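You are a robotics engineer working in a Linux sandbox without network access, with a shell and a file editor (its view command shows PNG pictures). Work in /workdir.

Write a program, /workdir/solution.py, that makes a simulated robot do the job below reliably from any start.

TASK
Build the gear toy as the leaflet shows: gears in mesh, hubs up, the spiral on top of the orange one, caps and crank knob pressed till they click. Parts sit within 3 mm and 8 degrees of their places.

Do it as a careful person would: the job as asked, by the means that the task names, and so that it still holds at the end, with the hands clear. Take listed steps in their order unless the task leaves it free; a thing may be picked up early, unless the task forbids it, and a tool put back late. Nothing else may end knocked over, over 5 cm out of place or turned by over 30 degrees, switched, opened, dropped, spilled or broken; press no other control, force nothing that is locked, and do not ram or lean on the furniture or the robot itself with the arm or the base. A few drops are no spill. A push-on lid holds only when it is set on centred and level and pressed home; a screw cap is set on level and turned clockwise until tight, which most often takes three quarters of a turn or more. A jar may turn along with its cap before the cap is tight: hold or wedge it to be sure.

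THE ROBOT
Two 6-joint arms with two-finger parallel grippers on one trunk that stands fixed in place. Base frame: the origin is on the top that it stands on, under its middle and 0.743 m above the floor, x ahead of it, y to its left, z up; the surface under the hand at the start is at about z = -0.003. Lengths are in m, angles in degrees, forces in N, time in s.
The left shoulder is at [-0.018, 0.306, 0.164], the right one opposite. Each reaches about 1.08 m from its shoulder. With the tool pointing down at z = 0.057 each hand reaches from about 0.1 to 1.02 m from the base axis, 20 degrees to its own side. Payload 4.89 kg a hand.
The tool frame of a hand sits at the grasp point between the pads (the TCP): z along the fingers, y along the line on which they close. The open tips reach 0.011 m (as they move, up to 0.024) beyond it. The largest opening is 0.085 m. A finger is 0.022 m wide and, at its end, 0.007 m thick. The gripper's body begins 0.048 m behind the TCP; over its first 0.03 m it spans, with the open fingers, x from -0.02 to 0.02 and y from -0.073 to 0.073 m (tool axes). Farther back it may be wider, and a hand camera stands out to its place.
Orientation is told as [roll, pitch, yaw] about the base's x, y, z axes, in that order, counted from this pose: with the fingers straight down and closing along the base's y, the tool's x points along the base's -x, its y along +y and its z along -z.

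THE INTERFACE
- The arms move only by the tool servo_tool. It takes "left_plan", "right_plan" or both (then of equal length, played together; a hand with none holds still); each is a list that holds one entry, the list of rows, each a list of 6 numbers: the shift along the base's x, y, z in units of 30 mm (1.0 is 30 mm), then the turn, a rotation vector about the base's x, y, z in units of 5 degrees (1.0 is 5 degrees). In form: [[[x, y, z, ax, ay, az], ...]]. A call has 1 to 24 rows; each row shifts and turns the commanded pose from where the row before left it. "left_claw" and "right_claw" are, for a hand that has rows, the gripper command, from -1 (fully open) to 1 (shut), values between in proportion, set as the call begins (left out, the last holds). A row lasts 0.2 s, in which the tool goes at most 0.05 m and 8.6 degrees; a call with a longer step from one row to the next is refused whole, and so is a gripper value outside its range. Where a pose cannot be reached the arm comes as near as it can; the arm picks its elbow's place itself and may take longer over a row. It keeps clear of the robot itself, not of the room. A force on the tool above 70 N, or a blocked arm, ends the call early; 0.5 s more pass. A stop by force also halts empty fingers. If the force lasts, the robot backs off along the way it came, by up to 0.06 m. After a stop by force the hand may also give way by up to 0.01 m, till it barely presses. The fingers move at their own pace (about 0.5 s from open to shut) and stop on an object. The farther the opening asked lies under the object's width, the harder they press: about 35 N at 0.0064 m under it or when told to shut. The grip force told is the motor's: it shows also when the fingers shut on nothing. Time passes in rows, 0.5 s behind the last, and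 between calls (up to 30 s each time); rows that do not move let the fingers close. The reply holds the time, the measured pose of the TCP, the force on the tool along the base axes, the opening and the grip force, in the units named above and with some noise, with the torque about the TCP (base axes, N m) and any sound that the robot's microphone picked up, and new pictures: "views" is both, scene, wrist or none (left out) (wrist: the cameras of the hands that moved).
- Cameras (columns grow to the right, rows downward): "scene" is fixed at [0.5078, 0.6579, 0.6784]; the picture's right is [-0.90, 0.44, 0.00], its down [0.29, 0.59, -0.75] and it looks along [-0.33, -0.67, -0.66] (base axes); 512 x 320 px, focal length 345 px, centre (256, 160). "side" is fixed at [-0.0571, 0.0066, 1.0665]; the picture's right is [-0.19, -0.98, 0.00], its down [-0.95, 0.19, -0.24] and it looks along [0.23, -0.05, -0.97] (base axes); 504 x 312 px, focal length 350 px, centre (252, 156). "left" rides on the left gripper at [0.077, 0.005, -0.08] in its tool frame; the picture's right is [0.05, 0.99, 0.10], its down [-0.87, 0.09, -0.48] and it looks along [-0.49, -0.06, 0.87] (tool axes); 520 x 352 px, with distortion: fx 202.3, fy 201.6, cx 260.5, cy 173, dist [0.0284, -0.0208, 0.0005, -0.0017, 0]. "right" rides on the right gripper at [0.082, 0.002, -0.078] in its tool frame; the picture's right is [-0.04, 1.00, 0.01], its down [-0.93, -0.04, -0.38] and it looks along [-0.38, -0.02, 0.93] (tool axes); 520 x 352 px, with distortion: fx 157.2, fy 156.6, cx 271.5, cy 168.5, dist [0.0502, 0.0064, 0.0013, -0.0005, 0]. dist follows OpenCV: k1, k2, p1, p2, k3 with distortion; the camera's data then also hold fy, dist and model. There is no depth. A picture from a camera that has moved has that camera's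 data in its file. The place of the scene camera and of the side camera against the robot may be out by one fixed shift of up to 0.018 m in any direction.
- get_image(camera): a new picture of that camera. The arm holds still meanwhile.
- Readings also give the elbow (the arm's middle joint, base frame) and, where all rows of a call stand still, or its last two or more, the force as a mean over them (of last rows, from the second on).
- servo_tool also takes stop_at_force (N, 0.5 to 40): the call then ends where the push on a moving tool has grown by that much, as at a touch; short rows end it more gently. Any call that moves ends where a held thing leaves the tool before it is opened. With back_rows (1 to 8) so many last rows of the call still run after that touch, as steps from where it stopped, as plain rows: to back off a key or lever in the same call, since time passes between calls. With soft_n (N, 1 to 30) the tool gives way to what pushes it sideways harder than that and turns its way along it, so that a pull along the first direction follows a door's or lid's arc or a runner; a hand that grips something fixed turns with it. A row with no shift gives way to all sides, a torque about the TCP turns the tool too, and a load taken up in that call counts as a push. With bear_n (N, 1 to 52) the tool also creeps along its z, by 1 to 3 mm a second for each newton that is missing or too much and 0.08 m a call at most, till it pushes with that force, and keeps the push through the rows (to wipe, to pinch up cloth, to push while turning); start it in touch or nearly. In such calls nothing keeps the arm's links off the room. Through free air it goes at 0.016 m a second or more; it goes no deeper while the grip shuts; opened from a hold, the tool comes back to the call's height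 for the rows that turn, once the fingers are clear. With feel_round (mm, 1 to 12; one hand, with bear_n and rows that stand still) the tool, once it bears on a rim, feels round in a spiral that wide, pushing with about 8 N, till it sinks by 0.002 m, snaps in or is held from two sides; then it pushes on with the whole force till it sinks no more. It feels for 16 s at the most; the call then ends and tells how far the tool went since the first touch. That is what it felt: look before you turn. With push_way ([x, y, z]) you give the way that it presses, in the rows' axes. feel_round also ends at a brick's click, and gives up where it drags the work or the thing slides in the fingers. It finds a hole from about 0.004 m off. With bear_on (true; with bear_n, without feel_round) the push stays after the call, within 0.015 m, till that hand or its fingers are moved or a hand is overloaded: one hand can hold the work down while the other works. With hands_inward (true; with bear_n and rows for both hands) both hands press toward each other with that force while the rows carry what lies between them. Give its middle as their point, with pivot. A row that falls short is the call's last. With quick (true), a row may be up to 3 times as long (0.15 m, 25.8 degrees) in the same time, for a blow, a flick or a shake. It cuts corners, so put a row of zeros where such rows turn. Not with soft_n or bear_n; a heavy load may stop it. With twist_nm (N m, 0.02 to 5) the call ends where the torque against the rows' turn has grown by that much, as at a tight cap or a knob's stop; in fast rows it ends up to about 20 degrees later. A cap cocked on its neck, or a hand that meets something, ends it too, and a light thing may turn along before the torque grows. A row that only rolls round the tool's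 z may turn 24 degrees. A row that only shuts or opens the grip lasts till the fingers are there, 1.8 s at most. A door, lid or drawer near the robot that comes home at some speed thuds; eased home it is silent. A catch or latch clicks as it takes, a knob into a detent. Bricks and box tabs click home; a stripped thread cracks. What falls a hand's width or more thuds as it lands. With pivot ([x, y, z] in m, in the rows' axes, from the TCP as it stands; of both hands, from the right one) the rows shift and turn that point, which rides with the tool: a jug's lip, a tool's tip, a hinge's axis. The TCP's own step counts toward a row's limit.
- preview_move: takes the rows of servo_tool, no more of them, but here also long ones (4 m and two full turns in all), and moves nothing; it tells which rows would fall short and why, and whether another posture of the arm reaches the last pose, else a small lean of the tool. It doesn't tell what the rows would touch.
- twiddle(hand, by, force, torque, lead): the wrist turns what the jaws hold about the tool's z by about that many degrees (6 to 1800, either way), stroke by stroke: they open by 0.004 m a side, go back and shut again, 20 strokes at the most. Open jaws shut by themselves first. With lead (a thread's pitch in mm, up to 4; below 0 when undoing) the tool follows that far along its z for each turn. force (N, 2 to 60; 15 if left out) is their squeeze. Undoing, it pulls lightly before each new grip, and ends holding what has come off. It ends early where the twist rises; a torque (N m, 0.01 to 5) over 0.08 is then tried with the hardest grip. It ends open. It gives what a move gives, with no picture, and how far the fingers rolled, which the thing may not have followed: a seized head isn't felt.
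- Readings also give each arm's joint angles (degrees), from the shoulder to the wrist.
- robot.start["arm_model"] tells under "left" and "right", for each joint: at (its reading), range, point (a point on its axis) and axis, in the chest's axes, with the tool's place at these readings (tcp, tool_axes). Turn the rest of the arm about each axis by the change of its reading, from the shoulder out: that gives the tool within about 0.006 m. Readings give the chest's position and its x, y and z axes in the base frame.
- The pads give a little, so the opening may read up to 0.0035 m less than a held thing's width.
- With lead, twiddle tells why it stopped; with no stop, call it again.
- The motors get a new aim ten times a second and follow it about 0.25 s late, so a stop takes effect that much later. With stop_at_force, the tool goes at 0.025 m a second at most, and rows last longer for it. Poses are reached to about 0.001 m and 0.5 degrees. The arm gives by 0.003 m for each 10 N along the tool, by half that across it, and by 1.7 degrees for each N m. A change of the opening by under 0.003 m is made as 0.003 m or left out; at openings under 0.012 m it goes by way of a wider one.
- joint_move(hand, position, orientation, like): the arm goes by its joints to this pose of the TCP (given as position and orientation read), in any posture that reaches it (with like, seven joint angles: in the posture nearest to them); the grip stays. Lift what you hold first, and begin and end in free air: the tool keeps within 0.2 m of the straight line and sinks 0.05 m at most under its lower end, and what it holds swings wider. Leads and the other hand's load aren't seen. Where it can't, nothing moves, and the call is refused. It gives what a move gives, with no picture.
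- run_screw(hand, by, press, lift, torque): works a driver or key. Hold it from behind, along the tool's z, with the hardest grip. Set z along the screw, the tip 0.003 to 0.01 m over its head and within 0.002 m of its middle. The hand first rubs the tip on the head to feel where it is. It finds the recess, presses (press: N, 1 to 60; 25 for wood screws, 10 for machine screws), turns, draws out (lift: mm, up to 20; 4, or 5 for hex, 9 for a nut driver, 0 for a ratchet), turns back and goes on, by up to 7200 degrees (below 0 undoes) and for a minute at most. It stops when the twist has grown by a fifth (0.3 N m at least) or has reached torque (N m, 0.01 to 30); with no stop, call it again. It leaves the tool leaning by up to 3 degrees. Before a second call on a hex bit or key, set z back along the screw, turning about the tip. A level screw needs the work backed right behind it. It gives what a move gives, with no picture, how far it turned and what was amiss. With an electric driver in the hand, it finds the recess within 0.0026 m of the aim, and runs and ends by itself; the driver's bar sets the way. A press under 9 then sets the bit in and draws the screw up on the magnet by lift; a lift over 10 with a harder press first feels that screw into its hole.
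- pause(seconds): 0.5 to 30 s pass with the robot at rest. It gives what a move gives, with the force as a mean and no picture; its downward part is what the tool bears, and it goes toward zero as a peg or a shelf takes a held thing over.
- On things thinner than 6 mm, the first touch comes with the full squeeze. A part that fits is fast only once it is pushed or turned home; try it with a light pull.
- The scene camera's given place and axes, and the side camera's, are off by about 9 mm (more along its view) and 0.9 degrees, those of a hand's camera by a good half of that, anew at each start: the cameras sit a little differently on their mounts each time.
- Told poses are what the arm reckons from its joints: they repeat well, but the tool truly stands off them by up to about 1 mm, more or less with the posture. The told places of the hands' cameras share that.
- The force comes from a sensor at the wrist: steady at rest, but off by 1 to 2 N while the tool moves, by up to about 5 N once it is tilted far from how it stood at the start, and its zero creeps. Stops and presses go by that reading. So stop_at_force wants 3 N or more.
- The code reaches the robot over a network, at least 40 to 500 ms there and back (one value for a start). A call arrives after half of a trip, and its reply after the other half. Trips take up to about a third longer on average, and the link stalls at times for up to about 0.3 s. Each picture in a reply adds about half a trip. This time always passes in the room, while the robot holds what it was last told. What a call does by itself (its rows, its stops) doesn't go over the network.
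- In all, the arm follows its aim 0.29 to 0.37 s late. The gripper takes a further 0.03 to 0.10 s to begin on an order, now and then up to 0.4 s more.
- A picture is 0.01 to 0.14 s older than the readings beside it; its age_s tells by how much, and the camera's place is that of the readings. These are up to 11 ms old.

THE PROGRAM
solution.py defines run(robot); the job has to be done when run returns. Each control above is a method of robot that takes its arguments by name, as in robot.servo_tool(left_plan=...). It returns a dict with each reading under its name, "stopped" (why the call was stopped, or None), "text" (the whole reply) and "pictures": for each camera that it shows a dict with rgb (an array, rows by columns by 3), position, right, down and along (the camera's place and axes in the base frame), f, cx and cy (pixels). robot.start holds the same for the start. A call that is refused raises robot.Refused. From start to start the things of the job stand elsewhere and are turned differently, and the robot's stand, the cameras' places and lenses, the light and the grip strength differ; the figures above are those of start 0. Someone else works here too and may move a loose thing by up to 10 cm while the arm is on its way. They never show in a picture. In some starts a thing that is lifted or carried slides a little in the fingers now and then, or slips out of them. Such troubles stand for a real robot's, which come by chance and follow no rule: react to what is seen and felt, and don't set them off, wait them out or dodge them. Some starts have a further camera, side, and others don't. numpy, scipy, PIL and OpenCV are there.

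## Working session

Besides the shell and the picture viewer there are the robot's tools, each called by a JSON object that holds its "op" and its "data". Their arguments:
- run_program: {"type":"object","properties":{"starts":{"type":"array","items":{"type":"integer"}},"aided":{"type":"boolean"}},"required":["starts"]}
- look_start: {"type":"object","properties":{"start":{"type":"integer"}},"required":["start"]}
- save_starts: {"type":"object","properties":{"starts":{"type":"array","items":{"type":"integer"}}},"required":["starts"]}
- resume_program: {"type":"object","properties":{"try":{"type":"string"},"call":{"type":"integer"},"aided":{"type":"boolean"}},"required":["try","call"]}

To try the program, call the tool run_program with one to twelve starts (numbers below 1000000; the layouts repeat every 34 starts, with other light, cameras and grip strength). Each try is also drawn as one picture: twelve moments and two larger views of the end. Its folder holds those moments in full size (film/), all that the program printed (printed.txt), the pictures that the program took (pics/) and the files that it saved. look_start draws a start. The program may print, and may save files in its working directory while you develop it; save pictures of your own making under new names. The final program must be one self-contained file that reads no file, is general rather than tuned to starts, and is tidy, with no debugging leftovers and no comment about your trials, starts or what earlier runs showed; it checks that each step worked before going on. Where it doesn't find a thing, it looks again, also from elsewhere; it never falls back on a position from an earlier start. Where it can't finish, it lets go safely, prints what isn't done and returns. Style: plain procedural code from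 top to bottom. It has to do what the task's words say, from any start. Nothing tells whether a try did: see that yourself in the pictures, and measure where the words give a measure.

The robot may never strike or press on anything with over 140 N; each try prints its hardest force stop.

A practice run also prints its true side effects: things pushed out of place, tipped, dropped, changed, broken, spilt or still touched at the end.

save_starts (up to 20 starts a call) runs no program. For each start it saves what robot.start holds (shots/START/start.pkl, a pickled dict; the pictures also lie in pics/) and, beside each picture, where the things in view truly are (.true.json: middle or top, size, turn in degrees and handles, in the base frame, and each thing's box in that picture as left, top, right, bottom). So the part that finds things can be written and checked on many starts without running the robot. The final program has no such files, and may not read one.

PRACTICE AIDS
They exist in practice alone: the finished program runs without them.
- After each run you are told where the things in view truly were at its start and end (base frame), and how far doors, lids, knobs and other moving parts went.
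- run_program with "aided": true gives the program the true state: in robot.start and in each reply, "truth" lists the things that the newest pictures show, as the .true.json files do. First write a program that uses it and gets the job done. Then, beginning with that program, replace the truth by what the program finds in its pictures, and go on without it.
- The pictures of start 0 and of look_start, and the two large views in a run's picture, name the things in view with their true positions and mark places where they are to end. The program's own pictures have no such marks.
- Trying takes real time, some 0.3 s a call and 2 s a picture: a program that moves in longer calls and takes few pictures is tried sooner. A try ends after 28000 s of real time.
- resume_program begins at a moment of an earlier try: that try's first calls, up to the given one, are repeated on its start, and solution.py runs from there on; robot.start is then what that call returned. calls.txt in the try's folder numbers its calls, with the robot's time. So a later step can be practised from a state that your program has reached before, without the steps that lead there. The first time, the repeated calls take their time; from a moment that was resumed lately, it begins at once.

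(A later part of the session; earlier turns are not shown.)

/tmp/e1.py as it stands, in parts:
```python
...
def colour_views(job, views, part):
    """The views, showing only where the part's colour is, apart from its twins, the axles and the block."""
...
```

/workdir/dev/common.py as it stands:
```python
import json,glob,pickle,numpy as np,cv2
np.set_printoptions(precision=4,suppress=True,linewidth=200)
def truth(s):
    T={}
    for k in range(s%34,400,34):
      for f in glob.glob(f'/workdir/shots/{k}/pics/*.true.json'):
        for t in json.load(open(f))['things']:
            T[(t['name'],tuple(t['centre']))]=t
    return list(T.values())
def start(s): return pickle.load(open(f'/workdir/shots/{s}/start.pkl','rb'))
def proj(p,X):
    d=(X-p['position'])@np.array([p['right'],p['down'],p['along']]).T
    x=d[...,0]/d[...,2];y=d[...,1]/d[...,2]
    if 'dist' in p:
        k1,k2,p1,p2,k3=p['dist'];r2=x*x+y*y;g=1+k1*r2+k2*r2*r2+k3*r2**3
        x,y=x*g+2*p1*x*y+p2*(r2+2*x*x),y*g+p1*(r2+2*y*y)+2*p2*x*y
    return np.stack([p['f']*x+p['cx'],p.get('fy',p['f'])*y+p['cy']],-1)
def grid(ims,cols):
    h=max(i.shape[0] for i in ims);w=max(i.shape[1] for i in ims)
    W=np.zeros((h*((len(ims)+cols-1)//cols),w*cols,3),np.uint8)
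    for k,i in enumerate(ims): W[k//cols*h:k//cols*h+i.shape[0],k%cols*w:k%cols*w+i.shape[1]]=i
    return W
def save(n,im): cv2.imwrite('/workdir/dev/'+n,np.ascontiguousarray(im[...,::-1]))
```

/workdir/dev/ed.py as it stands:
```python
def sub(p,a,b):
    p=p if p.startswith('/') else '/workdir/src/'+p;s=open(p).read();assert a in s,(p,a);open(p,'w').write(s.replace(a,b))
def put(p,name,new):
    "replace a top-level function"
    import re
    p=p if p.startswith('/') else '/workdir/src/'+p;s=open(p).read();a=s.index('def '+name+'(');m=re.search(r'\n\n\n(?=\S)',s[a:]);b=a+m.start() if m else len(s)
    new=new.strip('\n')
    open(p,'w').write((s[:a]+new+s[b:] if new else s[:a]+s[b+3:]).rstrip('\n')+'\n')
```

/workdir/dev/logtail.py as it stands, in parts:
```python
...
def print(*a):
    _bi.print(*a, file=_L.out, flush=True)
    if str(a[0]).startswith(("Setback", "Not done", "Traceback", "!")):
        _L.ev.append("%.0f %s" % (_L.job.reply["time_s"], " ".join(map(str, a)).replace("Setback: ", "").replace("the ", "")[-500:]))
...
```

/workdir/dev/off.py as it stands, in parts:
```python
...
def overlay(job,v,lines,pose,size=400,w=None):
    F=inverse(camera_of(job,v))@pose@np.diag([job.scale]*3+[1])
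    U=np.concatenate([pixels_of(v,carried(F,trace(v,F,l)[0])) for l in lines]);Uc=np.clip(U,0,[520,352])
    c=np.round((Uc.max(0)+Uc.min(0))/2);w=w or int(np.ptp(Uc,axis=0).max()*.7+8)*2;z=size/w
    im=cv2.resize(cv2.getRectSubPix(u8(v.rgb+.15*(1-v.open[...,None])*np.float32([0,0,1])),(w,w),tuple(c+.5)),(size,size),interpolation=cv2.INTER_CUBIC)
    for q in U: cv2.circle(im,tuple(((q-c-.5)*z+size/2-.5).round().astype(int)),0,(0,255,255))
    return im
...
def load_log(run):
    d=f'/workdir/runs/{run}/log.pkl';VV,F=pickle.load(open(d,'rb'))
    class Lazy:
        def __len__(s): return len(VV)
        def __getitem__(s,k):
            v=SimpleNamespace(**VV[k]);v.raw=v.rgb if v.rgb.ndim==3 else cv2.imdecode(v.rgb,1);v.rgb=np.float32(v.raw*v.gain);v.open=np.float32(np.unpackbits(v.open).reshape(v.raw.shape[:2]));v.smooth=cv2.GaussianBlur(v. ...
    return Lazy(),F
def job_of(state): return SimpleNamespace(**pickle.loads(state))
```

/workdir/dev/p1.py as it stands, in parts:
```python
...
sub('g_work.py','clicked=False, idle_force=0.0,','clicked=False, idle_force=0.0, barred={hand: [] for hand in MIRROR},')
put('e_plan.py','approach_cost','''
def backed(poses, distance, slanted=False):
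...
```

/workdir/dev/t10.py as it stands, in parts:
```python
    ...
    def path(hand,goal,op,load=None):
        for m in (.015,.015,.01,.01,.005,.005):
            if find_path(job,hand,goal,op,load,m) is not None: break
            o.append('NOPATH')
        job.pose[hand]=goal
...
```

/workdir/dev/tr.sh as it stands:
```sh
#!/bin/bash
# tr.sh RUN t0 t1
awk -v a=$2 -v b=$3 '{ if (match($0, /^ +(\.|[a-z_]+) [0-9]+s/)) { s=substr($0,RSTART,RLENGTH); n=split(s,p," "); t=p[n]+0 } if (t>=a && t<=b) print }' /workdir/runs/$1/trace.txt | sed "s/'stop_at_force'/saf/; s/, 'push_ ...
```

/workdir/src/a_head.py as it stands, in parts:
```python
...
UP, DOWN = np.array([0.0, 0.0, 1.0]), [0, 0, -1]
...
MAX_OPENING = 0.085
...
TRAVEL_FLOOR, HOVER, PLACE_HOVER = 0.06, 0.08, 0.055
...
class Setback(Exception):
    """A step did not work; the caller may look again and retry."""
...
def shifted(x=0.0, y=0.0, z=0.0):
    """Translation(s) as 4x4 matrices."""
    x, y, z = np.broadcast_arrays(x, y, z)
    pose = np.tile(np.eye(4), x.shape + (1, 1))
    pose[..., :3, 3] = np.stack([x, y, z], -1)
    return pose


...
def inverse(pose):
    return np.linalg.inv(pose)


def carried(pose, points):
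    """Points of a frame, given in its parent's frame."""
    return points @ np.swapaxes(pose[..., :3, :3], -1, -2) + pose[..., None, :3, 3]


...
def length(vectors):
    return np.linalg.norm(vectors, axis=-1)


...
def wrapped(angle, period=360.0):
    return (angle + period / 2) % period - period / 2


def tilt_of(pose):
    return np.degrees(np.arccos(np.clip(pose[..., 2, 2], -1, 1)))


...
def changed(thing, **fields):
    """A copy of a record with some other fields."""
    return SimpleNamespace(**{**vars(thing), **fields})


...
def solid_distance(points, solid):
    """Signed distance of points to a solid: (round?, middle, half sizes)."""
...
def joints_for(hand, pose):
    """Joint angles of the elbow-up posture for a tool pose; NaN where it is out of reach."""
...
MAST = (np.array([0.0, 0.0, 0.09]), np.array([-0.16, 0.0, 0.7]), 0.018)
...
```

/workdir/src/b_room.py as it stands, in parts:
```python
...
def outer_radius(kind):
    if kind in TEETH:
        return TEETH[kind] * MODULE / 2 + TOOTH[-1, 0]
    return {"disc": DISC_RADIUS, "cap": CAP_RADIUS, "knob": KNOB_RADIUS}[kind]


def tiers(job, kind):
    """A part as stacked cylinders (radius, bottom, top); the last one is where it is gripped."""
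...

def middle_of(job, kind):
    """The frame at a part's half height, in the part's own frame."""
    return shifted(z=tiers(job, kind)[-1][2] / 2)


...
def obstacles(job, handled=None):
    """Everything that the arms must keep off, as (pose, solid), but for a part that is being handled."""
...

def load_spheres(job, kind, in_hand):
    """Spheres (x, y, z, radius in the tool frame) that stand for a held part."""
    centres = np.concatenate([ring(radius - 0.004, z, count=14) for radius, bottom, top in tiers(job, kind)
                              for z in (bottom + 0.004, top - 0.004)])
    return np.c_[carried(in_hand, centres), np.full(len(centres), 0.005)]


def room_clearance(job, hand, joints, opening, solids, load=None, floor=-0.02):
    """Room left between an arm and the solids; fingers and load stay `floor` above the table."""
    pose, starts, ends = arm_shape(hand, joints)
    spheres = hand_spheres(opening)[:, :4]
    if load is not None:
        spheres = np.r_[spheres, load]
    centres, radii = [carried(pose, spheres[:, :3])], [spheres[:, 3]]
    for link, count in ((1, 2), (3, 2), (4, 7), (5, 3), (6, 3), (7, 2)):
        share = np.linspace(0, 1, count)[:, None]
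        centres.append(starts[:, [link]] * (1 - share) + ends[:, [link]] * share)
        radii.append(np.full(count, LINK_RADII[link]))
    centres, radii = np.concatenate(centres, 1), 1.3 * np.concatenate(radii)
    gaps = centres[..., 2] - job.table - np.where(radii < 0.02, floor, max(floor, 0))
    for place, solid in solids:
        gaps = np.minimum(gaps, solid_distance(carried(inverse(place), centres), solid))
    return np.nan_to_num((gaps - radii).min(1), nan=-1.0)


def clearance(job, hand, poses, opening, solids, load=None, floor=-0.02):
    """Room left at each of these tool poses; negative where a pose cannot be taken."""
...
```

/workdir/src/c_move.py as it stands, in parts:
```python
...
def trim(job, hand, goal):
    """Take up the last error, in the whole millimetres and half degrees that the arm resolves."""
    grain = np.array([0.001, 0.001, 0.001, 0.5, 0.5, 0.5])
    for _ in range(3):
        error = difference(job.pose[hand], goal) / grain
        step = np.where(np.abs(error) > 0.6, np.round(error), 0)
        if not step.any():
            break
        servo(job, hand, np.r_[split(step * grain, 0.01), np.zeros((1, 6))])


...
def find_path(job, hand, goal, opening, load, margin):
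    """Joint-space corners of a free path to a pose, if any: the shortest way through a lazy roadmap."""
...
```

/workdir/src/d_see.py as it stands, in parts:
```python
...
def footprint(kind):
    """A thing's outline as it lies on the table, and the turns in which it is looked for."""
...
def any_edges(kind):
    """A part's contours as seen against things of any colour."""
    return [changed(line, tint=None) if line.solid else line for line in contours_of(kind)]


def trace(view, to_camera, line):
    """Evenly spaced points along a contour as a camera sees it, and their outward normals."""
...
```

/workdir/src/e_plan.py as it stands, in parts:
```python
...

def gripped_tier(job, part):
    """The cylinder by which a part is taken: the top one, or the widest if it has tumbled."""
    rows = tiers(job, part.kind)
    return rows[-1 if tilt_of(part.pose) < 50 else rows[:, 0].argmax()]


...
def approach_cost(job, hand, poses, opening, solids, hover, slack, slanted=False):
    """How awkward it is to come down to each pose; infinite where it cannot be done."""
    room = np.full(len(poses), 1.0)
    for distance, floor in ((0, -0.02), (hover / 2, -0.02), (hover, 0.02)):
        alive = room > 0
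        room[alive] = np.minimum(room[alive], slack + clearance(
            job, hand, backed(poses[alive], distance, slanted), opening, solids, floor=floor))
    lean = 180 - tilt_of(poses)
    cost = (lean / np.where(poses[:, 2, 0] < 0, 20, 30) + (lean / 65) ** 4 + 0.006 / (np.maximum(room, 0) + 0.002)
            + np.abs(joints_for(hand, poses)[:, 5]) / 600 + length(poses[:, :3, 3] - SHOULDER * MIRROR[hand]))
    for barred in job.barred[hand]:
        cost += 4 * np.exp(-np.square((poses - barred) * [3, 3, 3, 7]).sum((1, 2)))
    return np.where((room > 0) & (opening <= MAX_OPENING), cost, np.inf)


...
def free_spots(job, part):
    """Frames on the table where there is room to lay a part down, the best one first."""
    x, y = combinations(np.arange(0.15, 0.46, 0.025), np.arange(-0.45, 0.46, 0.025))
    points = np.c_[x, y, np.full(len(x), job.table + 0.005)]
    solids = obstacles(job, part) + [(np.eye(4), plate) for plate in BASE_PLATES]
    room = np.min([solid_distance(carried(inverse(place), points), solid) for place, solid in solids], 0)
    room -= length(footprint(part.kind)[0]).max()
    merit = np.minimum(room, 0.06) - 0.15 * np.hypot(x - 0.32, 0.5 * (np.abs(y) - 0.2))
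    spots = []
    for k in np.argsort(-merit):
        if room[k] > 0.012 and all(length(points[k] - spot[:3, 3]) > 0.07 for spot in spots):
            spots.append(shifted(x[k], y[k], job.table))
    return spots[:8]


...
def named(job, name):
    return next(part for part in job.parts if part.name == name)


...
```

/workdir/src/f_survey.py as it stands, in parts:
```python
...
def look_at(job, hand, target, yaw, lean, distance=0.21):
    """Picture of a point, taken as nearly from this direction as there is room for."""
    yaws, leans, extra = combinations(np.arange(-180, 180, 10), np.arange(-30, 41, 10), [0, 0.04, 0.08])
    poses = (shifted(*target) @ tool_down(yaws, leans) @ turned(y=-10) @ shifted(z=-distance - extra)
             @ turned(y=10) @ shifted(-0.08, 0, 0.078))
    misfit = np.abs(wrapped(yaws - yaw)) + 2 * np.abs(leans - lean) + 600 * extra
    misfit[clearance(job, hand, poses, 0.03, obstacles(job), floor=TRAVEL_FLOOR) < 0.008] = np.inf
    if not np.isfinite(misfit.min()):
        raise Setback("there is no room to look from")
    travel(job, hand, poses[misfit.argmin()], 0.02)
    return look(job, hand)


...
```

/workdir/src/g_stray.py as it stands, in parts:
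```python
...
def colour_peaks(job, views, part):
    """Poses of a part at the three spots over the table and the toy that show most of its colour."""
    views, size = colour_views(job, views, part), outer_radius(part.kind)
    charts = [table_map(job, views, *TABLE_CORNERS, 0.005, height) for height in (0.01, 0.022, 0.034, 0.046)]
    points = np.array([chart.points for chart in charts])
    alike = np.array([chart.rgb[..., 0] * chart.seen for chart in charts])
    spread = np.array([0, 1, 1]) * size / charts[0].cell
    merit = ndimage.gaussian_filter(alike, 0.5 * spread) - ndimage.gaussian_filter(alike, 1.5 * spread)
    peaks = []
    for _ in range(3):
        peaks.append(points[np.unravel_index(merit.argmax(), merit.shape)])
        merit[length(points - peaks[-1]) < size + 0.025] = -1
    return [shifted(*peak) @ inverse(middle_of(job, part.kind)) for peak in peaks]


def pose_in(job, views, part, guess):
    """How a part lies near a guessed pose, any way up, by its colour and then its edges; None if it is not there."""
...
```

{"op": "run_program", "data": {"starts": [3,22], "aided": true}}

```text
start 3: the program ran to its end; ended at 1010 s after 566 calls; force stops 0; side effects: none; picture: runs/026_start3/film.png
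truly, at the start (base frame, m): gear board middle [0.272, 0.064, 0.02], turned -92.0 degrees; red gear middle [0.102, 0.27, 0.001], turned 103.0 degrees; yellow gear middle [0.047, -0.113, 0.001], turned 143.0 degrees; blue gear middle [0.464, 0.333, 0.001], turned 11.0 degrees; orange gear middle [0.287, 0.444, 0.001], turned 116.0 degrees; green gear middle [0.364, -0.236, 0.001], turned 22.0 degrees; spiral disc middle [0.096, -0.002, -0.005], turned -123.0 degrees; axle cap middle [0.295, -0.124, -0.002], turned -44.0 degrees; axle cap middle [0.313, 0.377, -0.002], turned 114.0 degrees; axle cap middle [0.329, 0.306, -0.002], turned 37.0 degrees; axle cap middle [0.424, 0.106, -0.002], turned 122.0 degrees; axle cap middle [0.191, -0.23, -0.002], turned -129.0 degrees; crank knob middle [0.224, -0.314, -0.001], turned -12.0 degrees; gear toy leaflet middle [0.598, 0.103, 0.114], turned -92.0 degrees
truly, at the end (base frame, m): gear board middle [0.272, 0.064, 0.02], turned -92.0 degrees; red gear middle [0.269, 0.152, 0.02], turned -92.0 degrees; yellow gear middle [0.036, -0.174, 0.001], turned 142.0 degrees; blue gear middle [0.464, 0.333, 0.001], turned 11.0 degrees; orange gear middle [0.287, 0.444, 0.001], turned 116.0 degrees; green gear middle [0.364, -0.236, 0.001], turned 22.0 degrees; spiral disc middle [0.096, -0.002, -0.005], turned -123.0 degrees; axle cap middle [0.295, -0.124, -0.002], turned -44.0 degrees; axle cap middle [0.313, 0.377, -0.002], turned 114.0 degrees; axle cap middle [0.329, 0.306, -0.002], turned 37.0 degrees; axle cap middle [0.424, 0.106, -0.002], turned 122.0 degrees; axle cap middle [0.191, -0.23, -0.002], turned -129.0 degrees; crank knob middle [0.224, -0.314, -0.001], turned -12.0 degrees
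184 yellow is not where it was; 294 arm cannot get to a pose; 412 arm cannot get to a pose; 530 arm cannot get to a pose; 654 arm cannot get to a pose; 757 arm cannot get to a pose; 877 arm cannot get to a pose; 994 arm cannot get to a pose; 1010 Not done: yellow, blue, orange, green, disc, cap of red, cap of yellow, cap of blue, cap of orange, cap of green, knob END 1010s cpu 217 views 161

start 22: the program ran to its end; ended at 1937 s after 1054 calls; force stops 0; side effects: none; picture: runs/026_start22/film.png
truly, at the start (base frame, m): gear board middle [0.301, -0.001, 0.026], turned 95.0 degrees; red gear middle [0.105, 0.186, 0.008], turned 62.0 degrees; yellow gear middle [0.101, -0.105, 0.008], turned -50.0 degrees; blue gear middle [0.379, -0.245, 0.008], turned -101.0 degrees; orange gear middle [0.422, 0.365, 0.008], turned -154.0 degrees; green gear middle [0.304, 0.298, 0.008], turned -153.0 degrees; spiral disc middle [0.194, -0.243, 0.002], turned -89.0 degrees; axle cap middle [0.142, 0.018, 0.005], turned 44.0 degrees; axle cap middle [0.381, 0.261, 0.005], turned -101.0 degrees; axle cap middle [0.41, -0.024, 0.005], turned -142.0 degrees; axle cap middle [0.268, 0.191, 0.005], turned 150.0 degrees; axle cap middle [0.42, 0.032, 0.005], turned 133.0 degrees; crank knob middle [0.295, -0.202, 0.006], turned 121.0 degrees; gear toy leaflet middle [0.594, 0.045, 0.132], turned -89.0 degrees
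truly, at the end (base frame, m): gear board middle [0.302, -0.001, 0.026], turned 95.0 degrees; red gear middle [0.315, -0.083, 0.027], turned 95.0 degrees; yellow gear middle [0.274, -0.025, 0.027], turned -13.0 degrees; blue gear middle [0.318, 0.019, 0.027], turned -65.0 degrees; orange gear middle [0.277, 0.059, 0.027], turned -27.0 degrees; green gear middle [0.262, 0.288, 0.008], turned -110.0 degrees; spiral disc middle [0.194, -0.243, 0.002], turned -89.0 degrees; axle cap middle [0.142, 0.018, 0.005], turned 44.0 degrees; axle cap middle [0.381, 0.261, 0.005], turned -101.0 degrees; axle cap middle [0.41, -0.024, 0.005], turned -142.0 degrees; axle cap middle [0.268, 0.191, 0.005], turned 150.0 degrees; axle cap middle [0.42, 0.032, 0.005], turned 133.0 degrees; crank knob middle [0.295, -0.202, 0.006], turned 121.0 degrees
191 ! slip 6.1s after grip in ['install', 'fetch', 'travel'] [ 193. -155.  106.]; 191 yellow slipped out of fingers; 443 SABOTAGE flip orange; righted; 667 ! off orange [ 0.  2. -0.] 0 0; 721 SABOTAGE flip green; 938 green was not found; 1164 green was not found; 1384 green was not found; 1495 ! off green [ 0.  0. -0.] 0 180; 1519 fingers met something on way to green; 1635 ! off green [-1.  0. -0.] 0 180; 1658 fingers met something on way to green; 1770 ! off green [-0.  0. -1.] 0 180; 1793 green is not where it was; 1908 ! off green [-0.  0. -0.] 0 180; 1928 green is not where it was; 1936 Not done: green, disc, cap of red, cap of yellow, cap of blue, cap of orange, cap of green, knob END 1936s cpu 298 views 292
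```

```bash
cd /workdir; grep -v "^    \. \|fit#" runs/026_start22/trace.txt | grep -v "in_hand\|find_parts" | cut -c1-200 | head -60; echo; W=180 dev/tr.sh 026_start3 172 300 | grep -v "wrist" | cut -c1-200
```

```text
  calibrate 107s (cpu 4.8) ([300.9, -1.1, 16.3, 94.9, 0.0], np.float64(0.9485), [array([-1.11,  0.89, -2.15,  0.03, -0.18,  0.22]), array([-3.2 , -0.78, -1.44, -0.49,  0.08, -0.  ])], [320.0, -600.8, 
  plan_transfer 107s (cpu 0.3) ('red', ('left', (-70, 10), 2.4, -5.0, [313.5, -83.1, 16.3, 94.9, 0.0]))
  carry_over 142s (cpu 0.1) (-37, 10)
  slip_onto_axle 154s (cpu 0.0) [ 0.22  0.46 -0.16  0.02 -0.14 -0.  ]
  plan_righting 160s (cpu 4.3) ('yellow', ('right', (-210, -40), False, (0, 80), [263.6, -350.0, 58.2, -0.0, 120.0]))
! slip 6.1s after grip in ['install', 'fetch', 'travel'] [ 193. -155.  106.]
Setback: the yellow slipped out of the fingers
  pose_in 308s (cpu 2.6) ('v46', 'yellow', [136.2, -164.5, -3.1], 'q0.64 c0.69', [135.8, -165.3, -2.5, -0.5, 0.2], 'err [-0.2 -0.3 -0.8] tilt 0 true 0')
  plan_transfer 308s (cpu 0.2) ('yellow', ('right', (60, 10), 2.5, -5.0, [273.4, -25.2, 16.2, 23.0, 0.0]))
  carry_over 334s (cpu 0.1) (-241, 10)
  slip_onto_axle 344s (cpu 0.0) [ 0.36 -0.24  0.62 -0.04 -0.13  0.06]
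  plan_transfer 350s (cpu 0.7) ('blue', ('right', (10, 0), 1.6, -5.0, [317.0, 17.8, 15.6, -132.4, 0.0]))
  carry_over 373s (cpu 0.1) (46, 0)
  slip_onto_axle 384s (cpu 0.0) [ 0.08  0.7  -0.2  -0.22  0.21 -0.14]
  plan_righting 389s (cpu 5.5) ('orange', ('right', (90, -40), False, (0, 80), [238.8, -325.0, 58.3, 0.0, 120.0]))
Setback: SABOTAGE flip orange
  pose_in 570s (cpu 1.9) ('v80', 'orange', [266.1, -357.4, -2.5], 'q0.63 c0.68', [266.3, -357.4, 17.0, 150.5, 179.9], 'err [-0.8 -0.4 -0.8] tilt 180 true 180')
  plan_righting 570s (cpu 3.9) ('orange', ('right', (60, 70), False, (-120, -50), [267.6, -337.8, 35.3, -120.0, 60.0]))
  pose_in 638s (cpu 1.8) ('v84', 'orange', [262.9, -346.0, -2.4], 'q0.63 c0.66', [273.9, -337.0, -2.5, -12.5, 0.5], 'err [-0.1  0.1 -0.8] tilt 1 true 0')
  set_right 638s (cpu 3.7) None
  plan_transfer 638s (cpu 0.5) ('orange', ('left', (-80, 0), 2.3, -5.0, [276.7, 59.9, 16.1, 152.4, 0.0]))
! off orange [ 0.  2. -0.] 0 0
  carry_over 671s (cpu 0.1) (-50, 0)
  slip_onto_axle 681s (cpu 0.0) [ 0.71 -0.02  0.21  0.16  0.27  0.23]
  plan_righting 687s (cpu 3.7) ('green', ('left', (-110, -40), False, (30, 80), [243.5, 281.8, 58.2, 30.0, 120.0]))
Setback: SABOTAGE flip green
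  pose_in 829s (cpu 1.8) ('v112', 'green', [261.6, 288.5, -2.2], 'q0.22 c0.88', [261.1, 287.6, -2.1, 10.1, 0.3], False)
  pose_in 856s (cpu 1.8) ('v116', 'green', [265.0, 290.0, -2.2], 'q0.16 c0.88', [265.0, 289.0, -0.5, 10.7, 9.5], False)
  pose_in 883s (cpu 1.9) ('v120', 'green', [265.0, 240.0, 33.8], 'q0.09 c0.75', [261.0, 262.0, 22.5, 88.5, 90.7], False)
  pose_in 910s (cpu 2.1) ('v124', 'green', [505.0, 30.0, 33.8], 'q0.41 c0.19', [497.6, 29.0, 48.3, 1.2, 90.6], False)
  pose_in 938s (cpu 2.5) ('v128', 'green', [308.2, 95.4, 16.0], 'q0.09 c0.00', [281.3, 86.6, 42.3, 104.2, 82.5], False)
Setback: the green was not found
  pose_in 1052s (cpu 3.2) ('v148', 'green', [262.1, 287.5, -2.5], 'q0.22 c0.88', [261.0, 287.5, -2.3, 10.1, 0.9], False)
  pose_in 1080s (cpu 3.1) ('v152', 'green', [260.0, 290.0, -2.2], 'q0.21 c0.88', [261.1, 287.6, -2.2, 10.0, 0.8], False)
  pose_in 1107s (cpu 2.8) ('v156', 'green', [275.0, 245.0, 33.8], 'q0.15 c0.73', [262.3, 275.5, 32.9, -91.5, 175.9], False)
  pose_in 1136s (cpu 2.7) ('v160', 'green', [510.0, -130.0, 33.8], 'q0.16 c0.16', [510.8, -131.6, 47.3, -0.8, 114.7], False)
  pose_in 1164s (cpu 2.0) ('v164', 'green', [307.9, 96.2, 15.9], 'q0.11 c0.00', [303.6, 72.4, 24.9, -36.2, 71.0], False)
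Setback: the green was not found
  pose_in 1276s (cpu 1.8) ('v184', 'green', [261.2, 291.3, -2.5], 'q0.17 c0.86', [262.0, 291.3, 2.0, 9.2, 3.7], False)
  pose_in 1303s (cpu 1.8) ('v188', 'green', [260.0, 290.0, -2.2], 'q0.22 c0.88', [261.1, 287.4, -2.3, 10.0, 0.5], False)
  pose_in 1329s (cpu 2.6) ('v192', 'green', [275.0, 245.0, 33.8], 'q0.15 c0.73', [263.4, 275.2, 33.3, -84.0, 175.4], False)
  pose_in 1357s (cpu 1.8) ('v196', 'green', [505.0, 30.0, 33.8], 'q0.41 c0.19', [497.8, 28.5, 47.4, 1.2, 90.7], False)
  pose_in 1384s (cpu 3.0) ('v200', 'green', [308.2, 95.4, 16.1], 'q0.11 c0.00', [286.7, 81.4, 17.5, 112.4, 82.9], False)
Setback: the green was not found
! off green [ 0.  0. -0.] 0 180
  pose_in 1495s (cpu 2.0) ('v220', 'green', [261.7, 289.3, -2.3], 'q0.21 c0.88', [261.2, 287.5, -2.1, 10.3, 0.1], 'err [ 0.2  0.4 -0.3] tilt 0 true 180')
  plan_transfer 1495s (cpu 0.3) ('green', ('right', (70, 0), 2.2, -5.0, [307.8, 96.2, 16.1, -93.4, 0.0]))
Setback: the fingers met something on the way to the green
! off green [-1.  0. -0.] 0 180
  pose_in 1635s (cpu 1.8) ('v242', 'green', [263.0, 287.5, -2.6], 'q0.22 c0.87', [261.4, 288.0, -1.9, 10.1, 0.4], 'err [-0.5  0.  -0.2] tilt 0 true 180')
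  plan_transfer 1635s (cpu 0.1) ('green', ('right', (50, 0), 2.2, -5.0, [308.0, 95.3, 16.1, -93.3, 0.0]))
Setback: the fingers met something on the way to the green
! off green [-0.  0. -1.] 0 180
  pose_in 1770s (cpu 2.3) ('v264', 'green', [262.3, 289.3, -2.3], 'q0.22 c0.88', [261.7, 288.5, -2.4, 10.0, 0.5], 'err [-0.3  0.4 -0.6] tilt 0 true 180')
  plan_transfer 1770s (cpu 0.3) ('green', ('right', (-170, 0), 2.3, -5.0, [308.0, 96.1, 16.0, -93.4, 0.0]))
Setback: the green is not where it was
! off green [-0.  0. -0.] 0 180
  pose_in 1908s (cpu 1.7) ('v286', 'green', [262.1, 290.0, -2.4], 'q0.22 c0.88', [261.6, 288.4, -2.2, 10.1, 0.2], 'err [-0.3  0.4 -0.5] tilt 0 true 180')
  plan_transfer 1908s (cpu 0.1) ('green', ('right', (-260, 0), 2.3, -5.0, [308.1, 95.3, 16.1, -93.4, 0.0]))
Setback: the green is not where it was

 . 183s r {saf: 6} [ 55.5 -113.2 52.8] F [1.6, -0.4, 1.4] w 0.036 
 fit#80 aim_at_part v29 [ 1.82 0.35 -0.05 0. 0. -4.69] q0.24 in0.23 
Setback: the yellow is not where it was
 fit#90 measure_toy v45 [ 0.15 -0.46 -0.05 0. 0. 0.05] q0.74 in0.62 
 fit#91 measure_toy v45 [ 0. 0.01 -0.02 0. 0. 0. ] q0.74 in0.62 
 find_parts 265s (cpu 10.2) [('yellow', (1.2, [35.8, -173.5])), ('blue', (1.37, [463.9, 333.5])), ('orange', (1.34, [286.6, 444.1])), ('green', (1.06, [363.7, -234.9])), ('disc', (
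Setback: the arm cannot get to a pose
 fit#101 measure_toy v64 [-0.09 -0.29 0.01 0. 0. 0.04] q0.71 in0.64 
 fit#102 measure_toy v64 [-0. 0. 0.01 0. 0. -0. ] q0.71 in0.64 
```

```bash
cd /workdir; grep -n "" runs/026_start3/trace.txt | sed -n '/find_parts 265/,/arm cannot/p' | cut -c1-200; cd dev; cat > t22.py <<'E'
from off import *
np.set_printoptions(precision=3,suppress=True,linewidth=200)
V,F=load_log('026_start3')
for k in range(45,50): print(k,V[k].who,V[k].tool[:3,3],joints_for(V[k].hand,V[k].tool))
k=max(k for k in range(45,52) if 'examine' in V[k].who);job=job_of(V[k].state)
def travel(job,hand,goal,op):
    print(joints_for(hand,goal),goal[:3,3],clearance(job,hand,goal[None],.03,obstacles(job),floor=TRAVEL_FLOOR))
    print(find_path(job,hand,goal,op,None,.005))
look=lambda *a:0
look_at(job,'right',named(job,'yellow').pose[:3,3],170,-20,.17)
E
python t22.py
```

```text
52:  find_parts 265s (cpu 10.2) [('yellow', (1.2, [35.8, -173.5])), ('blue', (1.37, [463.9, 333.5])), ('orange', (1.34, [286.6, 444.1])), ('green', (1.06, [363.7, -234.9])), ('disc', (0.97, [96.2, -1.
53:Setback: the arm cannot get to a pose
45 ['survey', 'find_toy', 'look_at_toy', 'look_at', 'look'] [0.206 0.037 0.13 ] [  60.823    4.78   120.355  128.558   99.297 -109.172]
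46 ['build', 'recover', 'examine', 'look_at', 'look'] [ 0.144 -0.213  0.117] [  8.427 -33.188 145.364  85.415  76.136  24.894]
47 ['build', 'recover', 'examine', 'look_at', 'look'] [ 0.101 -0.118  0.096] [ 52.485  -9.452 134.66  105.624  85.858  11.752]
48 ['build', 'recover', 'examine', 'look_at', 'look'] [ 0.051 -0.09   0.096] [ 70.206  -2.846 129.094 106.501  93.234  -8.931]
49 ['run', 'build', 'survey', 'look_round', 'look'] [0.346 0.377 0.3  ] [ -5.644 -30.335 120.126  90.599 104.98  -92.377]Traceback (most recent call last):
  File "/workdir/dev/t22.py", line 10, in <module>
    look_at(job,'right',named(job,'yellow').pose[:3,3],170,-20,.17)
    ~~~~~~~^^^^^^^^^^^^^^^^^^^^^^^^^^^^^^^^^^^^^^^^^^^^^^^^^^^^^^^^
  File "/workdir/src/f_survey.py", line 40, in look_at
    travel(job, hand, poses[misfit.argmin()], 0.02)
    ~~~~~~^^^^^^^^^^^^^^^^^^^^^^^^^^^^^^^^^^^^^^^^^
  File "/workdir/src/c_move.py", line 172, in travel
    raise Setback("the arm cannot get to a pose")
off.Setback: the arm cannot get to a pose
```

```bash
cd /workdir/dev; sed -i 's/^look=lambda.*/import off;off.look=lambda *a:0;off.travel=travel/' t22.py; python t22.py | tail -2
```

```text
[104.028  -0.562 125.604 103.178 111.07  -41.858] [-0.064 -0.116  0.117] [0.01]
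None
```

```bash
cd /workdir/dev; cat > /tmp/e2.py <<'E'
import sys; sys.path.insert(0,'/workdir/dev')
from ed import *
put('b_room.py','middle_of','''
def widest_tier(job, kind):
    return max(tiers(job, kind), key=lambda tier: tier[0])


def middle_of(job, kind):
    """The frame in the middle of a part's bulk, in the part's own frame."""
    return shifted(z=widest_tier(job, kind)[1:].mean())
''')
put('e_plan.py','gripped_tier','''
def gripped_tier(job, part):
    """The cylinder by which a part is taken: the top one, or the widest if it has tumbled."""
    return tiers(job, part.kind)[-1] if tilt_of(part.pose) < 50 else widest_tier(job, part.kind)
''')
sub('e_plan.py','''    for barred in job.barred[hand]:
        cost += 4 * np.exp(-np.square((poses - barred) * [3, 3, 3, 7]).sum((1, 2)))
    return np.where((room > 0) & (opening <= MAX_OPENING), cost, np.inf)''','''    return np.where((room > 0) & (opening <= MAX_OPENING), cost + 4 * failures_near(job, hand, poses), np.inf)''')
sub('c_move.py','''    raise Setback("the arm cannot get to a pose")
''','''    job.barred[hand].append(goal)
    raise Setback("the arm cannot get to a pose")


def failures_near(job, hand, poses):
    """About how often the arm has failed to get to a pose like each of these."""
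    return sum(np.exp(-np.square((poses - barred) * [3, 3, 3, 7]).sum((1, 2))) for barred in job.barred[hand])
''')
sub('f_survey.py','''    misfit = np.abs(wrapped(yaws - yaw)) + 2 * np.abs(leans - lean) + 600 * extra
    misfit[clearance(job, hand, poses, 0.03, obstacles(job), floor=TRAVEL_FLOOR) < 0.008] = np.inf
''','''    misfit = np.abs(wrapped(yaws - yaw)) + 2 * np.abs(leans - lean) + 600 * extra + 200 * failures_near(job, hand, poses)
    room = clearance(job, hand, poses, 0.03, obstacles(job), floor=TRAVEL_FLOOR)
    misfit[(room < 0.008) | (poses[:, 0, 3] < MAST[0][0])] = np.inf
''')
sub('g_stray.py','''    peaks = []
''','''    points, merit, peaks = points[merit > 0.01], merit[merit > 0.01], []
    merit *= room_at(points, obstacles(job, part)) > 0.003
''')
sub('g_stray.py','''    for _ in range(3):
        peaks.append(points[np.unravel_index(merit.argmax(), merit.shape)])
        merit[length(points - peaks[-1]) < size + 0.025] = -1
''','''    while len(peaks) < 3 and merit.any():
        peaks.append(points[merit.argmax()])
        merit *= length(points - peaks[-1]) > size + 0.025
''')
sub('b_room.py','def load_spheres(','''def room_at(points, solids):
    """Distance from each point to the nearest solid."""
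    room = np.ones(points.shape[:-1])
    for place, solid in solids:
        room = np.minimum(room, solid_distance(carried(inverse(place), points), solid))
    return room


def load_spheres(''')
sub('b_room.py','''    for place, solid in solids:
        gaps = np.minimum(gaps, solid_distance(carried(inverse(place), centres), solid))
    return np.nan_to_num((gaps - radii).min(1), nan=-1.0)''','''    return np.nan_to_num((np.minimum(gaps, room_at(centres, solids)) - radii).min(1), nan=-1.0)''')
sub('e_plan.py','''    room = np.min([solid_distance(carried(inverse(place), points), solid) for place, solid in solids], 0)
    room -= length(footprint(part.kind)[0]).max()
''','''    room = room_at(points, solids) - length(footprint(part.kind)[0]).max()
''')
E
python /tmp/e2.py; cat > t23.py <<'E'
# replay pose_in on all examine calls
from off import *
import re
np.set_printoptions(precision=1,suppress=True,linewidth=220)
def cases(run):
    V,F=load_log(run)
    for l in open(f'/workdir/runs/{run}/trace.txt'):
        m=re.search(r"pose_in .*\('v(\d+)', '(.*?)', (\[.*?\])",l)
        if m:
            k=int(m[1]);vs=[V[k+i] for i in range(4)];job=job_of(vs[-1].state);p=named(job,m[2]);g=shifted(*np.array(eval(m[3]))/1e3)
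            if p.pose is not None and length(p.pose[:3,3]-g[:3,3])<.001: g=p.pose
            T=[t for v in vs for t in v.truth if p.kind in t['name']];t=min(T,key=lambda t:length(t['centre']-g[:3,3])) if T else None
            yield k,job,vs,p,g,t
if __name__=='__main__':
  for run in sys.argv[1:]:
    for k,job,vs,p,g,t in cases(run):
        r=pose_in(job,vs,p,g);P=job.debug[2];t_=tiers(job,p.kind);c=carried(P,UP[None]*(t_[0][1]+t_[-1][2])/2)[0]
        print(run,k,p.kind,'OK  ' if r is not None else 'none','q%.2f c%.2f'%job.debug[:2],'tilt %.0f z %.0f'%(tilt_of(P),(c[2]-job.table)*1e3),t and ('true',t['tilt'],'err',(c-t['centre'])*1e3,'guess off %.0f'%(length(g[:3,3]-t['centre'])*1e3)),flush=True)
E
python t23.py 026_start22
```

```text
026_start22 46 yellow OK   q0.64 c0.70 tilt 0 z 10 ('true', 0, 'err', array([-0.2, -0.3, -0.8]), 'guess off 11')
026_start22 80 orange OK   q0.34 c0.68 tilt 174 z 8 ('true', 180, 'err', array([-2. , -1.2, -2.3]), 'guess off 11')
026_start22 84 orange OK   q0.63 c0.67 tilt 1 z 10 ('true', 0, 'err', array([-0.1,  0.1, -0.8]), 'guess off 18')
026_start22 112 green OK   q0.33 c0.86 tilt 173 z 7 ('true', 180, 'err', array([ 1.6,  0. , -3.4]), 'guess off 10')
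026_start22 116 green none q0.22 c0.87 tilt 172 z 4 ('true', 180, 'err', array([ 2.6,  1. , -6. ]), 'guess off 11')
026_start22 120 green none q0.12 c0.78 tilt 90 z 23 ('true', 180, 'err', array([ -0.4, -12.7,  12.8]), 'guess off 54')
026_start22 124 green none q0.16 c0.13 tilt 76 z 42 ('true', 180, 'err', array([ 251.4, -254.4,   31.7]), 'guess off 355')
026_start22 128 green none q0.09 c0.00 tilt 82 z 42 ('true', 180, 'err', array([  18.2, -185.7,   31.6]), 'guess off 197')
026_start22 148 green none q0.22 c0.87 tilt 1 z 10 ('true', 180, 'err', array([ 0.1,  0.6, -0.6]), 'guess off 11')
026_start22 152 green OK   q0.55 c0.86 tilt 180 z 9 ('true', 180, 'err', array([ 0.3,  0.5, -1. ]), 'guess off 11')
026_start22 156 green none q0.10 c0.81 tilt 85 z 22 ('true', 180, 'err', array([  4.6, -16.6,  11.4]), 'guess off 51')
026_start22 160 green none q0.13 c0.15 tilt 68 z 48 ('true', 180, 'err', array([ 257. , -419.1,   37.8]), 'guess off 486')
026_start22 164 green none q0.11 c0.00 tilt 108 z 24 ('true', 180, 'err', array([  45.1, -217.2,   13.8]), 'guess off 197')
026_start22 184 green OK   q0.58 c0.86 tilt 180 z 10 ('true', 180, 'err', array([ 0.1,  0.4, -0.9]), 'guess off 11')
026_start22 188 green OK   q0.57 c0.86 tilt 180 z 9 ('true', 180, 'err', array([ 0.2,  0.3, -1.2]), 'guess off 11')
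026_start22 192 green none q0.10 c0.77 tilt 81 z 24 ('true', 180, 'err', array([  7.1, -16.2,  13.7]), 'guess off 51')
026_start22 196 green none q0.18 c0.19 tilt 89 z 51 ('true', 180, 'err', array([ 255.3, -255.6,   40.1]), 'guess off 355')
026_start22 200 green none q0.11 c0.00 tilt 81 z 15 ('true', 180, 'err', array([  21.9, -193.2,    4.9]), 'guess off 197')
026_start22 220 green OK   q0.21 c0.87 tilt 0 z 10 ('true', 180, 'err', array([ 0.2,  0.4, -0.3]), 'guess off 11')
026_start22 242 green OK   q0.57 c0.86 tilt 180 z 10 None
026_start22 264 green OK   q0.22 c0.87 tilt 0 z 10 ('true', 180, 'err', array([-0.3,  0.4, -0.6]), 'guess off 10')
026_start22 286 green OK   q0.35 c0.86 tilt 174 z 7 ('true', 180, 'err', array([ 1. , -0.1, -3.2]), 'guess off 11')
```

```bash
cd /workdir/dev; cat common.py | head -40; cat > t24.py <<'E'
from t23 import *
rows=[]
for k,job,vs,p,g,t in cases(sys.argv[1]):
    if k not in eval(sys.argv[2]): continue
    r=pose_in(job,vs,p,g);P=job.debug[2];ms=colour_views(job,vs,p)
    w=int(outer_radius(p.kind)*2400+50)//2*2
    rows.append(np.hstack([overlay(job,v,[l for l in any_edges(p.kind) if l.solid or (inverse(P)@v.told)[2,3]*l.facing>0],P,220,w) for v in vs]+[overlay(job,changed(m,rgb=m.rgb.repeat(3,2)),any_edges(p.kind)[:1],P,220,w) for m in ms[:3]]))
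cv2.imwrite('a.png',np.vstack(rows)[...,::-1])
E
python t24.py 026_start22 "(46,80,116,120)"
```

```text
import json,glob,pickle,numpy as np,cv2
np.set_printoptions(precision=4,suppress=True,linewidth=200)
def truth(s):
    T={}
    for k in range(s%34,400,34):
      for f in glob.glob(f'/workdir/shots/{k}/pics/*.true.json'):
        for t in json.load(open(f))['things']:
            T[(t['name'],tuple(t['centre']))]=t
    return list(T.values())
def start(s): return pickle.load(open(f'/workdir/shots/{s}/start.pkl','rb'))
def proj(p,X):
    d=(X-p['position'])@np.array([p['right'],p['down'],p['along']]).T
    x=d[...,0]/d[...,2];y=d[...,1]/d[...,2]
    if 'dist' in p:
        k1,k2,p1,p2,k3=p['dist'];r2=x*x+y*y;g=1+k1*r2+k2*r2*r2+k3*r2**3
        x,y=x*g+2*p1*x*y+p2*(r2+2*x*x),y*g+p1*(r2+2*y*y)+2*p2*x*y
    return np.stack([p['f']*x+p['cx'],p.get('fy',p['f'])*y+p['cy']],-1)
def grid(ims,cols):
    h=max(i.shape[0] for i in ims);w=max(i.shape[1] for i in ims)
    W=np.zeros((h*((len(ims)+cols-1)//cols),w*cols,3),np.uint8)
    for k,i in enumerate(ims): W[k//cols*h:k//cols*h+i.shape[0],k%cols*w:k%cols*w+i.shape[1]]=i
    return W
def save(n,im): cv2.imwrite('/workdir/dev/'+n,np.ascontiguousarray(im[...,::-1]))
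```

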